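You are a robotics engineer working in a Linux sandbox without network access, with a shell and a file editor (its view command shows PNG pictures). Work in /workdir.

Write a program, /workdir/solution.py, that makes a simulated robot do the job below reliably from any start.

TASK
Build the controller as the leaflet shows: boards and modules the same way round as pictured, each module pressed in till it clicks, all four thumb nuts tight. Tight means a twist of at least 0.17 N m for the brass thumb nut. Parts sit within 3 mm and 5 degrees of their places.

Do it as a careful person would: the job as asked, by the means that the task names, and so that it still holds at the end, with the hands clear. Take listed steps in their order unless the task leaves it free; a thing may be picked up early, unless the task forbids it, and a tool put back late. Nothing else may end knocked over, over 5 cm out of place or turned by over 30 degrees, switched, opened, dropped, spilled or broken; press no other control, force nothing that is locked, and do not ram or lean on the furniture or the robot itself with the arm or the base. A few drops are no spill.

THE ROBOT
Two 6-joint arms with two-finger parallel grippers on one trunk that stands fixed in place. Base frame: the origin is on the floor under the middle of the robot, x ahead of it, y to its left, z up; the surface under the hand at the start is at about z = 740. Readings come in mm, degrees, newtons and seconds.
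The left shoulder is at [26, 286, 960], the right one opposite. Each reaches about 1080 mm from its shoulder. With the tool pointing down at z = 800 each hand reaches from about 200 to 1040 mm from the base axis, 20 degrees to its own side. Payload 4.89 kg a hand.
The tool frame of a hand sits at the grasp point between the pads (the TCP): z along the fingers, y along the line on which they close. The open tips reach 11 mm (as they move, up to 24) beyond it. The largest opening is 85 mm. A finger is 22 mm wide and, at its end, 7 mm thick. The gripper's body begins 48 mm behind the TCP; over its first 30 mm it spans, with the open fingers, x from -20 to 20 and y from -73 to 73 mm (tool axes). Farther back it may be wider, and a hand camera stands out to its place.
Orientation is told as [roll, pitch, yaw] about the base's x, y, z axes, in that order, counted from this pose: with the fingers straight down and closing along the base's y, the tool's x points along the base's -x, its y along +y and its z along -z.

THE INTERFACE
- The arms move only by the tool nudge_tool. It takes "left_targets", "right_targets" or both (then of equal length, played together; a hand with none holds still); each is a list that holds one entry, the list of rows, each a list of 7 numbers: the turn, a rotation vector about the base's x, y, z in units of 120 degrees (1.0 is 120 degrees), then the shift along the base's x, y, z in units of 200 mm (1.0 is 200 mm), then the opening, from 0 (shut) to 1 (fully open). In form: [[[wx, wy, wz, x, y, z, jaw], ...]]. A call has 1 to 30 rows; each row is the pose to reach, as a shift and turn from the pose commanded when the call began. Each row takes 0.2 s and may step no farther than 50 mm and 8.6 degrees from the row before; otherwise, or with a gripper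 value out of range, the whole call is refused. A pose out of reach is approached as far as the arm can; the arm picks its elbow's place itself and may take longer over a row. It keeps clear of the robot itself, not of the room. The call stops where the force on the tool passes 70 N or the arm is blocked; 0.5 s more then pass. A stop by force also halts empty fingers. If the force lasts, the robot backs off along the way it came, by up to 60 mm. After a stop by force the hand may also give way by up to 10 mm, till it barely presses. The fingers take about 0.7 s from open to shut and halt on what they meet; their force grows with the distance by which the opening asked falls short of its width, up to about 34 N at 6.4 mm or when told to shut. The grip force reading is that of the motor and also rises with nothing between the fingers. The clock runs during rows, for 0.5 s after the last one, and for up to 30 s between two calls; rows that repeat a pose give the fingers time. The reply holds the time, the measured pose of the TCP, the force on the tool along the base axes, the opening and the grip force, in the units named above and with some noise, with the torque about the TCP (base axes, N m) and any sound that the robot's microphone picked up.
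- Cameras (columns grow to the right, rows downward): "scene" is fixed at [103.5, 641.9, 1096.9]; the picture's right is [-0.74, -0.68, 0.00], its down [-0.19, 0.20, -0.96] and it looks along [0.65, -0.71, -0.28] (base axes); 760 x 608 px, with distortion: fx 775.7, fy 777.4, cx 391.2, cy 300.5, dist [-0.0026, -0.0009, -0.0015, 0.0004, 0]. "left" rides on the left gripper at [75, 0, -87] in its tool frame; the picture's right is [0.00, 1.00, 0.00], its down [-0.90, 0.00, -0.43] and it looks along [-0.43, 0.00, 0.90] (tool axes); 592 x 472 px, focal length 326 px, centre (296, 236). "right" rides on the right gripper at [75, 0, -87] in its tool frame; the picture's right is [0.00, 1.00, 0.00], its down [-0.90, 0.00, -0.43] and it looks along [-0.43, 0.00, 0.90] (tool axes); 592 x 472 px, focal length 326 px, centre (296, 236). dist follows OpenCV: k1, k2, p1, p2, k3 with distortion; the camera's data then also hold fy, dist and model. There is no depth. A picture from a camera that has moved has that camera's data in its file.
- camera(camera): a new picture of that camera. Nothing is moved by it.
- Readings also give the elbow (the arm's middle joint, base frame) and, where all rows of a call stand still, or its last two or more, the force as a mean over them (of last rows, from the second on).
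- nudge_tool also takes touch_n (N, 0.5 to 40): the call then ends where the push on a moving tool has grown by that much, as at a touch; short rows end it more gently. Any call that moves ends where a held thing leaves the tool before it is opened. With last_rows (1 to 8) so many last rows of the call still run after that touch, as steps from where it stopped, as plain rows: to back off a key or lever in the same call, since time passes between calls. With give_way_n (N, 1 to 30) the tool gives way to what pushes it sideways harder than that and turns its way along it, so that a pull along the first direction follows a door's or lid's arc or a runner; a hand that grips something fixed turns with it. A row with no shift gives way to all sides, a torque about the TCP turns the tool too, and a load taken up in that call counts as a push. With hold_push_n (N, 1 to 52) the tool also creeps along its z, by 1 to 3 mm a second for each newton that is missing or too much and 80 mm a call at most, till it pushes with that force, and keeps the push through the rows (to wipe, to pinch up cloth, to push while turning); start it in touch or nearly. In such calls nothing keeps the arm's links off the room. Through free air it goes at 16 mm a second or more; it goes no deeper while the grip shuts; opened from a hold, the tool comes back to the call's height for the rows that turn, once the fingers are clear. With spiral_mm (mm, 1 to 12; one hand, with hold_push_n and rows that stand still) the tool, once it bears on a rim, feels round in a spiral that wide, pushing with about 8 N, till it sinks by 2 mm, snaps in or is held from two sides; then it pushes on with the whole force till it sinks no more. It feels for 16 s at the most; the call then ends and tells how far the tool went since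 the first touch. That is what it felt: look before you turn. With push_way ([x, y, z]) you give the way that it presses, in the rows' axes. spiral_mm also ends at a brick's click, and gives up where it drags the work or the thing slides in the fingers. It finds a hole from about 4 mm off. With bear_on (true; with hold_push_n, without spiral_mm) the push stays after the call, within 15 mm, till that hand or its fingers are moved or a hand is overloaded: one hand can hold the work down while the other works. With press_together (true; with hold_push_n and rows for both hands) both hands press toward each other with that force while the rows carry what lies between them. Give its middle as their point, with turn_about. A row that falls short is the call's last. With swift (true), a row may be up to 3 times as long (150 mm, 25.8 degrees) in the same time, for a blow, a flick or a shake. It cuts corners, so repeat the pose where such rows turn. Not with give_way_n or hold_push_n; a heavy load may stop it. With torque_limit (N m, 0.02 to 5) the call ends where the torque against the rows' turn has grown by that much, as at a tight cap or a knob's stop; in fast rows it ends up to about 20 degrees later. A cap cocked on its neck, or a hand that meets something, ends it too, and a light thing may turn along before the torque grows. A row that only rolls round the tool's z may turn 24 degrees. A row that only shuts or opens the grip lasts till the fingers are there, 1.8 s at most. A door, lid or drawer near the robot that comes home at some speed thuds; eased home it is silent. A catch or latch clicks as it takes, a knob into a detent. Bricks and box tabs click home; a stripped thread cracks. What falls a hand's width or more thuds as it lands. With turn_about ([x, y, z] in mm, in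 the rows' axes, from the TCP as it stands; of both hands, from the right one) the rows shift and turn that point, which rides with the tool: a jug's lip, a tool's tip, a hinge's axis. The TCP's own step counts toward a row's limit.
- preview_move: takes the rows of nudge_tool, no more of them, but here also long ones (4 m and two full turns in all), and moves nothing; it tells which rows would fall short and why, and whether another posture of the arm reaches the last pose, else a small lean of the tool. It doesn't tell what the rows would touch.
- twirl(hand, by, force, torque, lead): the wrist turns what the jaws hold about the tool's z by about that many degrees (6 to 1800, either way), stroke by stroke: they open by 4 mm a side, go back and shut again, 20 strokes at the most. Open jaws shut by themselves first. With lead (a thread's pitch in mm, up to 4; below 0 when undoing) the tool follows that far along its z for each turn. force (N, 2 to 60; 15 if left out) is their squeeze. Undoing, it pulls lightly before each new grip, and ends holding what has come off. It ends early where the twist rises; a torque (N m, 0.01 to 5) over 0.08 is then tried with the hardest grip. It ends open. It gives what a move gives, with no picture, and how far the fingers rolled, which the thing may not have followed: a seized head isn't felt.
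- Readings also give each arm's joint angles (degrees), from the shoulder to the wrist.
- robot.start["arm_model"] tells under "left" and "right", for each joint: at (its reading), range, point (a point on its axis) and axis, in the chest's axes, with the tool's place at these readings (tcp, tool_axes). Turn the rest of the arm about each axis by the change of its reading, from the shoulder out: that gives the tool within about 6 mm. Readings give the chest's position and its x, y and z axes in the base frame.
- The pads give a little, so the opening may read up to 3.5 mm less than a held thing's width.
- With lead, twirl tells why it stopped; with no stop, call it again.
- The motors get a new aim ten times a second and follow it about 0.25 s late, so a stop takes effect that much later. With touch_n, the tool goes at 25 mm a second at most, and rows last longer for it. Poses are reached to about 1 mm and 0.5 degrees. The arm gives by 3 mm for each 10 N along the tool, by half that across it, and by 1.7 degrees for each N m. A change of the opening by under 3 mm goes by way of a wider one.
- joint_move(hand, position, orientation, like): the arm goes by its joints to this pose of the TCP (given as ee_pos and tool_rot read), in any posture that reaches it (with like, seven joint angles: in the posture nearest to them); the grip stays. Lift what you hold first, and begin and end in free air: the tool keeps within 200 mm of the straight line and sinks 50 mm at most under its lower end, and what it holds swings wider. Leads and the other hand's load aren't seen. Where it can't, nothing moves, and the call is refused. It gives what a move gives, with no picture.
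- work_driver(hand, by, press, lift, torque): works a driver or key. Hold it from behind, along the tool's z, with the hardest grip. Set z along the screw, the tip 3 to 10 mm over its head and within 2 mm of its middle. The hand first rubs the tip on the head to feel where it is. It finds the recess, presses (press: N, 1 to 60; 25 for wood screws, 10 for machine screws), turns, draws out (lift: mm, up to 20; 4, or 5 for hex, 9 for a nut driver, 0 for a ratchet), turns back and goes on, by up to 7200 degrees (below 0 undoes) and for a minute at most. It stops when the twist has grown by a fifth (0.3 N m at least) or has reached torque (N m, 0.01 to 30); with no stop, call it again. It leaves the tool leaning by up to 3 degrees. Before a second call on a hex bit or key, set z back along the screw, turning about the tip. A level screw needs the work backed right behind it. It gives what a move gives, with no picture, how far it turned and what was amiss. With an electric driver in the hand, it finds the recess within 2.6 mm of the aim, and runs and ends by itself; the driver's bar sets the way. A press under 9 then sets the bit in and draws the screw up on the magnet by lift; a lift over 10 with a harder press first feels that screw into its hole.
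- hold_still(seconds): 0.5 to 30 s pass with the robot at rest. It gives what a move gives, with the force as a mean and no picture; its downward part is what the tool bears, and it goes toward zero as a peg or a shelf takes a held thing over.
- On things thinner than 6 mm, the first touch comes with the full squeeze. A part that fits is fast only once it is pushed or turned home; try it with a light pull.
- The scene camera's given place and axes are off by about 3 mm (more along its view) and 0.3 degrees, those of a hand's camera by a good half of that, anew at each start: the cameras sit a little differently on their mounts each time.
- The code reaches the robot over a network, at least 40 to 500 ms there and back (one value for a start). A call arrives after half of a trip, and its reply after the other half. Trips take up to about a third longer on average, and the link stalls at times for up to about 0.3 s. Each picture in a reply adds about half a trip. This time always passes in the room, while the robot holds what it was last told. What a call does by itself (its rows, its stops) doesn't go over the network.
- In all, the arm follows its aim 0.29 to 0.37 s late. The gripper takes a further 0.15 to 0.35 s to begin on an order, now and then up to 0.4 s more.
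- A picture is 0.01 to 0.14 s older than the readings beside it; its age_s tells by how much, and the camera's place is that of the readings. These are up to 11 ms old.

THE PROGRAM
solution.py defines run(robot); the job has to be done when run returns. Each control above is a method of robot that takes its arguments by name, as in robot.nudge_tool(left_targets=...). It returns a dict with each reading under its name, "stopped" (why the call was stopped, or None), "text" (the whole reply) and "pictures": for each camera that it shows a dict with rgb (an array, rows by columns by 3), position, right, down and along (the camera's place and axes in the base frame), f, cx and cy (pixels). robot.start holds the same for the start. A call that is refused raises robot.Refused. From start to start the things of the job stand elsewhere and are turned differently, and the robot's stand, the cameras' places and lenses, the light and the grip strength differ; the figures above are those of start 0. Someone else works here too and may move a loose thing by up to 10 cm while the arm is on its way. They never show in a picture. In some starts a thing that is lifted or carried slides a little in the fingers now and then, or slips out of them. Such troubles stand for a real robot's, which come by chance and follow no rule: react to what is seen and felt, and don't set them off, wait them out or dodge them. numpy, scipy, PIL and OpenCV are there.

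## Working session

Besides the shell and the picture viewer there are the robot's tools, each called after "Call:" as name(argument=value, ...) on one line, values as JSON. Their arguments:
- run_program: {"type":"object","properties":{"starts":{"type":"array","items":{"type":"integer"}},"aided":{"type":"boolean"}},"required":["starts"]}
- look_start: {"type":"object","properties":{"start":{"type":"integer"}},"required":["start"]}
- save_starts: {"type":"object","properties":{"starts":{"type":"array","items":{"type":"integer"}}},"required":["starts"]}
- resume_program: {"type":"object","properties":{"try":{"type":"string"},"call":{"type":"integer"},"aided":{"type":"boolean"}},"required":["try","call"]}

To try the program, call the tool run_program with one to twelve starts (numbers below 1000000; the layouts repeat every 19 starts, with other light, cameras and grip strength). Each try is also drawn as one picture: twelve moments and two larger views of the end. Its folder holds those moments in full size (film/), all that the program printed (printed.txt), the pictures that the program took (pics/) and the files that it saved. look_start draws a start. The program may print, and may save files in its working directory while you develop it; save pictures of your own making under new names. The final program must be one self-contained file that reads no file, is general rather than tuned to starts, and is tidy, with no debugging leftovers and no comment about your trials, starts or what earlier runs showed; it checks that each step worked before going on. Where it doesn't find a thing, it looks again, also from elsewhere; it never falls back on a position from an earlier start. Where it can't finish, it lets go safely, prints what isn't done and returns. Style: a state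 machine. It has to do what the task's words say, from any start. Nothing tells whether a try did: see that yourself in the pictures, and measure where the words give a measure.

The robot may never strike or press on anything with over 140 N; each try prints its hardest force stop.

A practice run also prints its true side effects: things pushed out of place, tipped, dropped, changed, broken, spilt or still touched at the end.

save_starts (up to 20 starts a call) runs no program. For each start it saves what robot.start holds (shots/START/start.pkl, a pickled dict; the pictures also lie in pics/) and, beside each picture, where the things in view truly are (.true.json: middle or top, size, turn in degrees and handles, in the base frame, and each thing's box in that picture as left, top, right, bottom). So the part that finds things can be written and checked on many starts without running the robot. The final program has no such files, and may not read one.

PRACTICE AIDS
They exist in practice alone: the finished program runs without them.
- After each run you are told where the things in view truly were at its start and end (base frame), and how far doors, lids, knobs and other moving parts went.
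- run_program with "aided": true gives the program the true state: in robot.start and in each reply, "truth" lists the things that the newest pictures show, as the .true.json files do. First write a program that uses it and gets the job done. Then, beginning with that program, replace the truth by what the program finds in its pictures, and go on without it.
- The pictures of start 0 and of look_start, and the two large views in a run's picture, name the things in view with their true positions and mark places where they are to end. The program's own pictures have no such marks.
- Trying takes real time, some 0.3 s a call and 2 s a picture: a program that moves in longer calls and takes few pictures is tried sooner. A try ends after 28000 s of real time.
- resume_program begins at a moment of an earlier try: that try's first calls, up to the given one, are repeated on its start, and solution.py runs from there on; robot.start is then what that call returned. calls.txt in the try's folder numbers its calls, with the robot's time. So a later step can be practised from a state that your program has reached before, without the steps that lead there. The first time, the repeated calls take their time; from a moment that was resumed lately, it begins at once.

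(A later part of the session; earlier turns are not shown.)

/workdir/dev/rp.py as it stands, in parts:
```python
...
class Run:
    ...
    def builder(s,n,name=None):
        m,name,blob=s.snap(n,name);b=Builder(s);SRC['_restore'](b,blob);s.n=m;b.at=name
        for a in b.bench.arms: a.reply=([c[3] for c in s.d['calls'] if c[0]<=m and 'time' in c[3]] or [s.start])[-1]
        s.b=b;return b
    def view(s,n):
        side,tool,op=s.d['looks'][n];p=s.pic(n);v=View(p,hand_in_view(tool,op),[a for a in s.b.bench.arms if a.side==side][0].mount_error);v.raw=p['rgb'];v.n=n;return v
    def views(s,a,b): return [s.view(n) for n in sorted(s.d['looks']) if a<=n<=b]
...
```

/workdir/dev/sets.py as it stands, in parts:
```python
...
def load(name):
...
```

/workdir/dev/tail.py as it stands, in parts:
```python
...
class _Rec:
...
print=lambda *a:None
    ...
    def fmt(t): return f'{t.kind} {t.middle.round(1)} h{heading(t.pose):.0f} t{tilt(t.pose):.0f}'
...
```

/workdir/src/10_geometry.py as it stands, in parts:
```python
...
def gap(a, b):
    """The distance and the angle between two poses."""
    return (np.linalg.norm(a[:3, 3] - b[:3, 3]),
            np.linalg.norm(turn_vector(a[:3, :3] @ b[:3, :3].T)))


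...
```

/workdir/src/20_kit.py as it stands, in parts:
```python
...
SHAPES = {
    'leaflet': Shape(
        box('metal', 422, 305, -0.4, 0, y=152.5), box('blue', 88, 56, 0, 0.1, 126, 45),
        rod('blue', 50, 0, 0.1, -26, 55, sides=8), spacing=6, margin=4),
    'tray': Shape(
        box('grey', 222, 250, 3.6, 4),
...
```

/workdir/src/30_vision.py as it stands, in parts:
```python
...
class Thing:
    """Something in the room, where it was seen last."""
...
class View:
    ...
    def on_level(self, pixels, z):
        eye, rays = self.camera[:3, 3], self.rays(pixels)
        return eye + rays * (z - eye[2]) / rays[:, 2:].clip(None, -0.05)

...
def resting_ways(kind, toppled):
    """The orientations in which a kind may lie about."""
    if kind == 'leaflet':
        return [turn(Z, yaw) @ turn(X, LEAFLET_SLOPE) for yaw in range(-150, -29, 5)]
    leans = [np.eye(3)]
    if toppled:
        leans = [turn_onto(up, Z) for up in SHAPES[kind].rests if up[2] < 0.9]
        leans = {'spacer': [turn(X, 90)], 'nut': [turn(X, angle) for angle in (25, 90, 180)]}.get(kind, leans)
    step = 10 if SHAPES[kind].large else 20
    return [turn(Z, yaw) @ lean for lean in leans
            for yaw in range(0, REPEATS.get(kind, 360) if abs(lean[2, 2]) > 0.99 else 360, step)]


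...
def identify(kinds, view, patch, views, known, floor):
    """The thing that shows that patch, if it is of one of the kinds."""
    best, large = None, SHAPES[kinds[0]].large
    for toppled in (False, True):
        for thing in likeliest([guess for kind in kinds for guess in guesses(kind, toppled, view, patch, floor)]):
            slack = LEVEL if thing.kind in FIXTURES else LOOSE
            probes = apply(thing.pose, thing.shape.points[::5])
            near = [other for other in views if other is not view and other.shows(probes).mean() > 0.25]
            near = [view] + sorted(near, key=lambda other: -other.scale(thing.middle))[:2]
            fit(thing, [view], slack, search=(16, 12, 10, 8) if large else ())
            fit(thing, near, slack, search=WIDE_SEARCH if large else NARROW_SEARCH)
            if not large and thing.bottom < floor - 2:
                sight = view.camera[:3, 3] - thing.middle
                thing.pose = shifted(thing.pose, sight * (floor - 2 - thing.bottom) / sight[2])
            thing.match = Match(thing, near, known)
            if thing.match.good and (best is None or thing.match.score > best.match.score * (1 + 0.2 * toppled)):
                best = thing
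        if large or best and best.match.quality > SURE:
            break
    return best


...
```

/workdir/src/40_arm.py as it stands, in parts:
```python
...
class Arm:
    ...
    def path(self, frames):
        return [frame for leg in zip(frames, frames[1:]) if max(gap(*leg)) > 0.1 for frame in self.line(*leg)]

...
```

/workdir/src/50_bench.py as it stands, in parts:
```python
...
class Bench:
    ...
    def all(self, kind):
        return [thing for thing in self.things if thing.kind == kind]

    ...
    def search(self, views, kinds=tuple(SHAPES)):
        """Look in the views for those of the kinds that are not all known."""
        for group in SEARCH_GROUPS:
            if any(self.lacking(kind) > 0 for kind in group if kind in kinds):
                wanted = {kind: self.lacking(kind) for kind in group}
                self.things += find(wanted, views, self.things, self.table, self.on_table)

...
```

View /workdir/v/a.png

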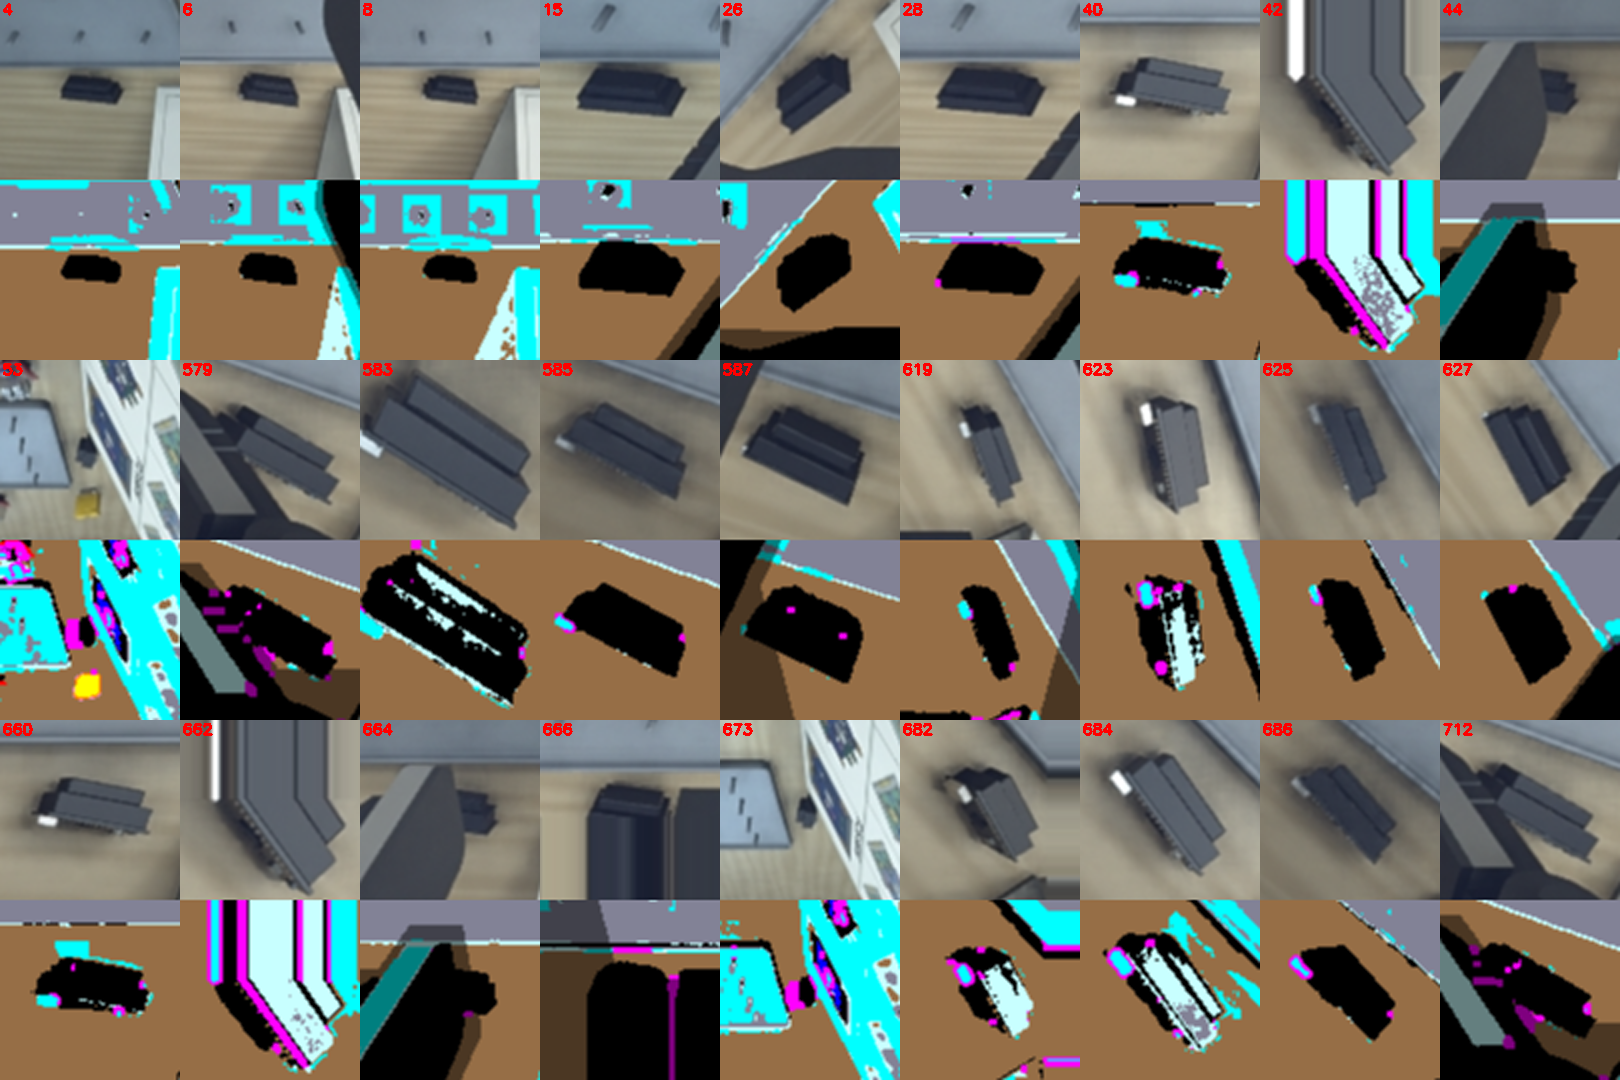

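```bash
cd /workdir && export OMP_NUM_THREADS=1 && cat dev/tproc.py dev/sets.py | head -60; cat > /tmp/t2.py <<'E'
import sys;sys.path.insert(0,'/workdir')
from dev.rp import *
r=Run('019_start1024');true=Thing('processor',pickle.load(open('/tmp/p17.pkl','rb')))
idf=SRC['identify'];lk=SRC['likeliest'];last=[]
def lk2(s):
    x=lk(s);sc={id(t):c for c,t in s};top=max(sc.values(),default=1)
    near=[(round(c/top,2),round(gap(t.pose,true.pose)[1])) for c,t in s if gap(t.pose,true.pose)[1]<16]
    last.append((x,[round(gap(t.pose,true.pose)[1]) for t in x],near));return x
def id2(kinds,view,patch,*a):
    last.clear();t0=time.time();x=idf(kinds,view,patch,*a);pl=view.on_level(patch.mean(0),750)[0]
    close=np.linalg.norm(pl-true.middle)<30
    if x or close: print('  ',view.n,pl.round(),len(patch),x and (fmt(x),fm(x.match),round(gap(x.pose,true.pose)[1])),round(time.time()-t0,1))
    if close:
        for T,g,near in last[1:]: print('       near guesses',near,[(g0,round(gap(t.pose,true.pose)[1]),round(t.match.quality,2),round(t.match.score)) for t,g0 in zip(T,g) if g0<30 or t.match.quality>.25])
    return x
SRC['identify']=id2;SRC['likeliest']=lk2
for a,e in ((34,56),(572,612),(612,644),(654,673),(673,705),(705,745)):
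    b=r.builder(max(a,56));B=b.bench;B.things=[t for t in B.things if t.kind!='processor']
    V=r.views(a+1,e);t0=time.time();print(a,e);B.search(V,['processor']);print(' =>',[fmt(t) for t in B.all('processor')],time.time()-t0)
E
python /tmp/t2.py | sed 's/np.float64//g' | cut -c1-250
```

```text
from dev.sets import *
WALLS={}
def one(name):
    V,known,table,T=load(name);c=[x for x in T if 'proc' in x['name']][0];P=np.array(c['centre']);C=[];idf=identify
    def id2(*a):
        t=idf(*a);C.append(t);return t
    SRC['identify']=id2;t0=time.process_time()
    F=find({'processor':1},V,known,table,lambda p:220<p[0]<1150 and p[1]>-640);SRC['identify']=idf
    d=lambda t:f'[{"*" if t in F else ""}{np.linalg.norm(t.middle-P):.0f}mm'+(f' y{wrap(heading(t.pose)-c["yaw"]):.0f}' if np.linalg.norm(t.middle-P)<30 else f' {t.middle.round()}')+f' t{tilt(t.pose):.0f} {t.match.paints:.2f},{t.match.edges:.2f},l{t.match.looks:.1f} q{t.match.quality:.2f}]'
    return f'{name} t{c["tilt"]} {time.process_time()-t0:.0f}s n{len(C)} '+' '.join(d(t) for t in C if t)
import multiprocessing as mp
if __name__=='__main__':
    for o in mp.Pool(2).imap(one,sys.argv[1:] or NAMES): print(o)
"""view sets with known things and truth: for name in NAMES: views,known,table,truth=load(name)"""
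from dev.rp import *
from dev.data import LOGS,log,things,KIND
NAMES=[f'L{s}' for s in sorted(LOGS)]+[d.split('/')[-1] for d in sorted(glob.glob('/workdir/runs/01[12]*'))]+['drop0']
def mkview(l,mt):
    v=View(l['pic'],hand_in_view(l['tool'],l['opening']),pose(mt[l['side']][:3],turn(mt[l['side']][3:],1)));v.raw=l['pic']['rgb'];return v
def load(name):
    if name[0]=='L':
        s=int(name[1:]);L=log(s);mt=pickle.load(open('/workdir/dev/fitted.pkl','rb'))[s][0]
        vs=[mkview(l,mt) for l in L if l['tag'] in('over','survey')];f=f'/workdir/dev/known{s}.pkl'
        if not os.path.exists(f):
            known=[]
            for kinds in SEARCH_GROUPS[:-1]: known+=find({k:dict(plug=2,driver=2,spacer=4,nut=4).get(k,1) for k in kinds},vs[:2] if kinds[0] in('leaflet','base') else vs,known,740)
            pickle.dump([(t.kind,t.pose) for t in known],open(f,'wb'))
        T=json.load(open(f'/workdir/shots/{s}/pics/000_scene.true.json'))['things']
        T=T+[t for t in things(L) if not any(o['name']==t['name'] and np.linalg.norm(np.subtract(o['centre'],t['centre']))<6 for o in T)]
        return vs[2:],[Thing(*t) for t in pickle.load(open(f,'rb'))],740,T
    if name=='drop0':
        r=Run('012_start0');b=r.builder(552,'look_nearby');V=r.views(553,557)
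        return V,[t for t in b.bench.things if t.kind!='processor'],b.bench.table,r.calls[V[0].n][3]['truth']
    r=Run(name);n=next(s[0] for s in r.d['snaps'] if s[1]=='approach');n0=next(s[0] for s in r.d['snaps'] if s[1]=='sweep');b=r.builder(n)
    return r.views(n0+1,n),[t for t in b.bench.things if t.kind!='processor'],b.bench.table,r.start['truth']
34 56
   40 [ 828. -193.  750.] 1246 None 1.1
       near guesses [(0.8, 10), (0.85, 10)] [(22, 22, (0.16), 58), (10, 9, (0.22), 80)]
 => [] 14.08213210105896
572 612
   583 [ 827. -194.  750.] 3342 None 0.8
       near guesses [(1.0, 10), (0.84, 10)] [(10, 9, (0.24), 78), (22, 18, (0.22), 91)]
   585 [ 829. -193.  750.] 1777 None 0.9
       near guesses [(0.9, 10), (0.92, 10)] [(10, 6, (0.26), 98), (22, 16, (0.26), 107)]
 => [] 28.118221044540405
612 644
   623 [ 829. -197.  750.] 1432 None 1.1
       near guesses [(0.54, 10), (0.82, 10)] [(10, 5, (0.19), 158)]
   627 [ 828. -193.  750.] 1375 None 1.0
       near guesses [(1.0, 10), (0.96, 10)] [(10, 2, (0.27), 223), (22, 6, (0.23), 194)]
   615 [ 241. -279.  750.] 4373 ('processor [ 229.1 -281.6  761.6] h-39 t88', '(0.76,0.58,looks 0.51,q 0.35,s 209,True)', 135) 0.5
 => ['processor [ 229.1 -281.6  761.6] h-39 t88'] 26.759822607040405
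654 673
   660 [ 828. -192.  750.] 1214 None 1.1
       near guesses [(0.78, 10), (0.8, 10)] [(22, 26, (0.14), 54), (10, 7, (0.22), 74), (177, 171, (0.27), 102)]
   666 [ 814. -185.  750.] 212 None 0.9
       near guesses [(0.88, 10), (0.89, 10)] []
 => [] 16.168421745300293
673 705
   686 [ 829. -194.  750.] 1364 None 1.9
       near guesses [(0.85, 10), (0.86, 10)] [(10, 7, (0.23), 79), (22, 19, (0.22), 80)]
   684 [ 827. -201.  750.] 1103 None 1.2
       near guesses [(0.58, 10), (0.88, 10)] [(10, 9, (0.2), 68), (22, 20, (0.18), 66)]
 => [] 31.22350239753723
705 745
   716 [ 827. -194.  750.] 3323 None 1.2
       near guesses [(1.0, 10), (0.84, 10)] [(10, 9, (0.26), 77), (22, 20, (0.2), 80)]
   718 [ 829. -193.  750.] 1774 None 1.4
       near guesses [(0.89, 10), (0.91, 10)] [(10, 7, (0.26), 90), (22, 17, (0.26), 102)]
   714 [ 830. -208.  750.] 925 ('processor [ 829.3 -195.8  748.6] h-16 t71', '(0.49,0.57,looks 2.35,q 0.28,s 115,True)', 16) 0.8
       near guesses [] [(22, 16, (0.28), 115)]
 => ['processor [ 829.3 -195.8  748.6] h-16 t71'] 33.302337646484375
```

```bash
cd /workdir && export OMP_NUM_THREADS=1 && cp src/30_vision.py /tmp/30.bak && python - <<'E'
from dev.ed import *
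sub('30',"    step = 10 if SHAPES[kind].large else 20\n","    step = 10 if SHAPES[kind].size.max() > 40 else 20\n")
E
python /tmp/t2.py > /tmp/oa.txt & sleep 3; cp /tmp/30.bak src/30_vision.py; python - <<'E'
from dev.ed import *
sub('30',"search=(16, 12, 10, 8) if large else ())","search=(16, 12, 10, 8) if large else (9, 7, 6))")
E
python /tmp/t2.py > /tmp/ob.txt; wait; cp /tmp/30.bak src/30_vision.py; for f in a b; do echo ==== $f; sed 's/np.float64//g; s/near guesses \[[^]]*\]//' /tmp/o$f.txt | cut -c1-170; done
```

```text
==== a
34 56
   40 [ 828. -193.  750.] 1246 ('processor [ 829.  -192.3  749.9] h-20 t84', '(0.59,0.65,looks 1.78,q 0.39,s 129,True)', 2) 1.4
        [(0, 2, (0.39), 129), (20, 13, (0.37), 134), (180, 175, (0.27), 104)]
 => ['processor [ 829.  -192.3  749.9] h-20 t84'] 23.267879962921143
572 612
   583 [ 827. -194.  750.] 3342 ('processor [ 828.7 -192.2  750.1] h-14 t86', '(0.65,0.73,looks 2.27,q 0.47,s 179,True)', 0) 1.4
        [(0, 0, (0.47), 179), (20, 16, (0.35), 142)]
   585 [ 829. -193.  750.] 1777 ('processor [ 828.7 -192.2  750.1] h-13 t86', '(0.65,0.73,looks 2.27,q 0.47,s 178,True)', 0) 1.1
        [(0, 0, (0.47), 178), (20, 16, (0.35), 143)]
 => ['processor [ 828.7 -192.2  750.1] h-14 t86'] 40.02390742301941
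612 644
   623 [ 829. -197.  750.] 1432 ('processor [ 829.2 -192.2  749.6] h-5 t81', '(0.56,0.76,looks 3.00,q 0.43,s 198,True)', 5) 1.2
        [(10, 5, (0.19), 158), (20, 5, (0.43), 198)]
   627 [ 828. -193.  750.] 1375 ('processor [ 828.8 -192.2  749.7] h-6 t84', '(0.59,0.84,looks 3.00,q 0.27,s 224,True)', 1) 1.3
        [(0, 1, (0.27), 224), (20, 3, (0.26), 218)]
 => ['processor [ 829.2 -192.2  749.6] h-5 t81'] 32.72650623321533
654 673
   660 [ 828. -192.  750.] 1214 ('processor [ 829.6 -192.4  749.7] h-24 t80', '(0.54,0.63,looks 1.80,q 0.34,s 124,True)', 6) 1.0
        [(0, 6, (0.34), 124), (20, 14, (0.36), 131), (180, 176, (0.27), 105), (180, 180, (0.25), 101)]
   666 [ 814. -185.  750.] 212 None 1.2
        [(20, 19, (0.05), 11), (28, 29, (0.04), 7)]
 => ['processor [ 829.6 -192.4  749.7] h-24 t80'] 21.035040140151978
673 705
   686 [ 829. -194.  750.] 1364 ('processor [ 828.8 -192.3  750.2] h-16 t85', '(0.52,0.78,looks 3.00,q 0.41,s 139,True)', 1) 1.2
        [(0, 1, (0.41), 139), (20, 12, (0.29), 106)]
   684 [ 827. -201.  750.] 1103 ('processor [ 828.8 -192.3  750.2] h-16 t85', '(0.52,0.78,looks 3.00,q 0.41,s 140,True)', 1) 1.1
        [(0, 1, (0.41), 140), (20, 12, (0.29), 104)]
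 => ['processor [ 828.8 -192.3  750.2] h-16 t85'] 34.34162449836731
705 745
   716 [ 827. -194.  750.] 3323 ('processor [ 828.7 -192.3  749.8] h-13 t86', '(0.73,0.73,looks 2.25,q 0.53,s 183,True)', 0) 1.5
        [(0, 0, (0.53), 183), (20, 16, (0.36), 144)]
   718 [ 829. -193.  750.] 1774 ('processor [ 828.7 -192.3  749.9] h-11 t86', '(0.73,0.74,looks 2.25,q 0.53,s 184,True)', 0) 1.7
        [(0, 0, (0.53), 184), (20, 16, (0.36), 145)]
   714 [ 830. -208.  750.] 925 ('processor [ 830.2 -192.7  748.8] h-12 t74', '(0.59,0.56,looks 2.30,q 0.33,s 124,True)', 12) 1.1
        [(20, 12, (0.33), 124)]
 => ['processor [ 828.7 -192.3  749.9] h-11 t86'] 38.389358043670654
==== b
34 56
   40 [ 828. -193.  750.] 1246 ('processor [ 829.4 -194.   749.6] h-27 t73', '(0.56,0.62,looks 1.73,q 0.35,s 126,True)', 14) 0.9
        [(22, 14, (0.35), 126), (178, 174, (0.26), 101), (10, 11, (0.36), 121)]
 => ['processor [ 829.4 -194.   749.6] h-27 t73'] 15.995975494384766
572 612
   583 [ 827. -194.  750.] 3342 ('processor [ 828.7 -192.5  748.7] h27 t84', '(0.62,0.61,looks 2.30,q 0.38,s 141,True)', 5) 1.0
        [(10, 5, (0.38), 141), (22, 17, (0.34), 140)]
   585 [ 829. -193.  750.] 1777 ('processor [ 828.7 -192.2  750.1] h-14 t86', '(0.65,0.73,looks 2.27,q 0.48,s 179,True)', 0) 1.5
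        [(10, 0, (0.48), 179), (22, 10, (0.3), 105)]
   598 [1038.  208.  750.] 1105 ('processor [1035.   188.1  753.9] h153 t120', '(0.65,0.47,looks 1.00,q 0.28,s 88,True)', 153) 0.9
 => ['processor [ 828.7 -192.2  750.1] h-14 t86'] 35.863648414611816
612 644
   623 [ 829. -197.  750.] 1432 None 1.3
        [(10, 7, (0.08), 46)]
   627 [ 828. -193.  750.] 1375 ('processor [ 828.8 -192.2  749.7] h-5 t85', '(0.58,0.84,looks 3.00,q 0.27,s 224,True)', 1) 1.1
        [(10, 1, (0.27), 224), (22, 2, (0.27), 221)]
   631 [229.  47. 750.] 4661 ('processor [235.3  66.8 752.8] h-3 t90', '(0.74,0.53,looks 1.00,q 0.35,s 164,True)', 168) 0.7
   615 [ 241. -279.  750.] 4373 ('processor [ 228.2 -281.4  765.7] h-39 t90', '(0.85,0.58,looks 0.43,q 0.39,s 196,True)', 138) 0.6
 => ['processor [ 228.2 -281.4  765.7] h-39 t90'] 28.52545738220215
654 673
   660 [ 828. -192.  750.] 1214 ('processor [ 829.7 -193.   748.9] h-18 t71', '(0.54,0.65,looks 1.80,q 0.35,s 131,True)', 16) 0.9
        [(22, 16, (0.35), 131), (10, 12, (0.35), 116), (177, 171, (0.26), 99)]
   666 [ 814. -185.  750.] 212 None 1.0
        []
 => ['processor [ 829.7 -193.   748.9] h-18 t71'] 16.461029291152954
673 705
   686 [ 829. -194.  750.] 1364 ('processor [ 828.8 -192.3  750.3] h-17 t85', '(0.53,0.78,looks 3.00,q 0.41,s 140,True)', 1) 1.2
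        [(10, 1, (0.41), 140), (22, 3, (0.39), 135)]
   684 [ 827. -201.  750.] 1103 ('processor [ 829.6 -192.6  748.8] h-35 t81', '(0.50,0.64,looks 3.00,q 0.32,s 112,True)', 6) 0.9
        [(10, 6, (0.32), 112), (22, 12, (0.3), 108)]
   705 [239. 185. 750.] 2588 ('processor [247.3 203.6 769.7] h-151 t90', '(0.86,0.50,looks 0.69,q 0.36,s 182,True)', 148) 0.8
 => ['processor [ 828.8 -192.3  750.3] h-17 t85'] 27.192439079284668
705 745
   716 [ 827. -194.  750.] 3323 ('processor [ 828.8 -192.6  748. ] h9 t83', '(0.64,0.64,looks 2.29,q 0.41,s 147,True)', 4) 0.9
        [(10, 4, (0.41), 147), (22, 15, (0.36), 143)]
   718 [ 829. -193.  750.] 1774 ('processor [ 828.8 -192.3  749.7] h-13 t86', '(0.71,0.73,looks 2.25,q 0.52,s 182,True)', 0) 1.0
        [(10, 0, (0.52), 182), (22, 15, (0.35), 131)]
   731 [1038.  211.  750.] 1094 ('processor [1036.4  189.5  751.5] h166 t120', '(0.58,0.63,looks 1.00,q 0.33,s 100,True)', 154) 1.1
   714 [ 830. -208.  750.] 925 ('processor [ 829.6 -194.3  748.5] h-17 t72', '(0.54,0.60,looks 2.33,q 0.32,s 129,True)', 14) 0.9
        [(22, 14, (0.32), 129)]
 => ['processor [ 828.8 -192.3  749.7] h-13 t86'] 34.110594272613525
```

```bash
cd /workdir && ls && ls src dev && wc -l src/* && grep -n "step = 10" src/30_vision.py && grep -n "def on_table" -A14 src/*.py
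```

```text
build.sh
dev
pics
runs
shots
solution.py
src
start0
tr.py
v
dev:
ba.py
ba2.py
cal2.py
calls.py
collect1.py
colours.py
data.py
ed.py
fin.py
final_v1.py
fitted.pkl
geo.py
holds.py
inhand.py
known1.pkl
known10.pkl
known12.pkl
known13.pkl
known14.pkl
known15.pkl
known16.pkl
known17.pkl
known18.pkl
known2.pkl
known3.pkl
known4.pkl
known5.pkl
known6.pkl
known7.pkl
known8.pkl
label.py
pix.pkl
rp.py
sets.py
shapefit.py
slides.py
sum.py
tail.py
tfind.py
tproc.py
tr.sh
vis.py
xlib.py

src:
10_geometry.py
20_kit.py
30_vision.py
40_arm.py
50_bench.py
60_plan.py
70_builder.py
  195 src/10_geometry.py
  122 src/20_kit.py
  400 src/30_vision.py
  226 src/40_arm.py
  243 src/50_bench.py
  157 src/60_plan.py
  432 src/70_builder.py
 1775 total
281:    step = 10 if SHAPES[kind].large else 20
src/50_bench.py:48:    def on_table(self, point):
src/50_bench.py-49-        return point[0] > TRUNK_FRONT and (point @ TOWARD_WALLS < self.walls).all()
src/50_bench.py-50-
src/50_bench.py-51-    def update(self, views, kinds=()):
src/50_bench.py-52-        """Forget the loose parts that are no longer where they were, and look for them and for these kinds."""
src/50_bench.py-53-        kinds = list(kinds)
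src/50_bench.py-54-        for thing in self.besides(*self.fitted, *[arm.load for arm in self.arms]):
src/50_bench.py-55-            if thing.kind not in FIXTURES:
src/50_bench.py-56-                match = Match(thing, views[-2:], self.besides(thing))
src/50_bench.py-57-                if match.looks > 0.6 and match.paints < 0.3 and match.edges < 0.55:
src/50_bench.py-58-                    self.forget(thing)
src/50_bench.py-59-                    kinds.append(thing.kind)
src/50_bench.py-60-        self.search(views, kinds)
src/50_bench.py-61-
src/50_bench.py-62-    def measure(self, part, views):
```

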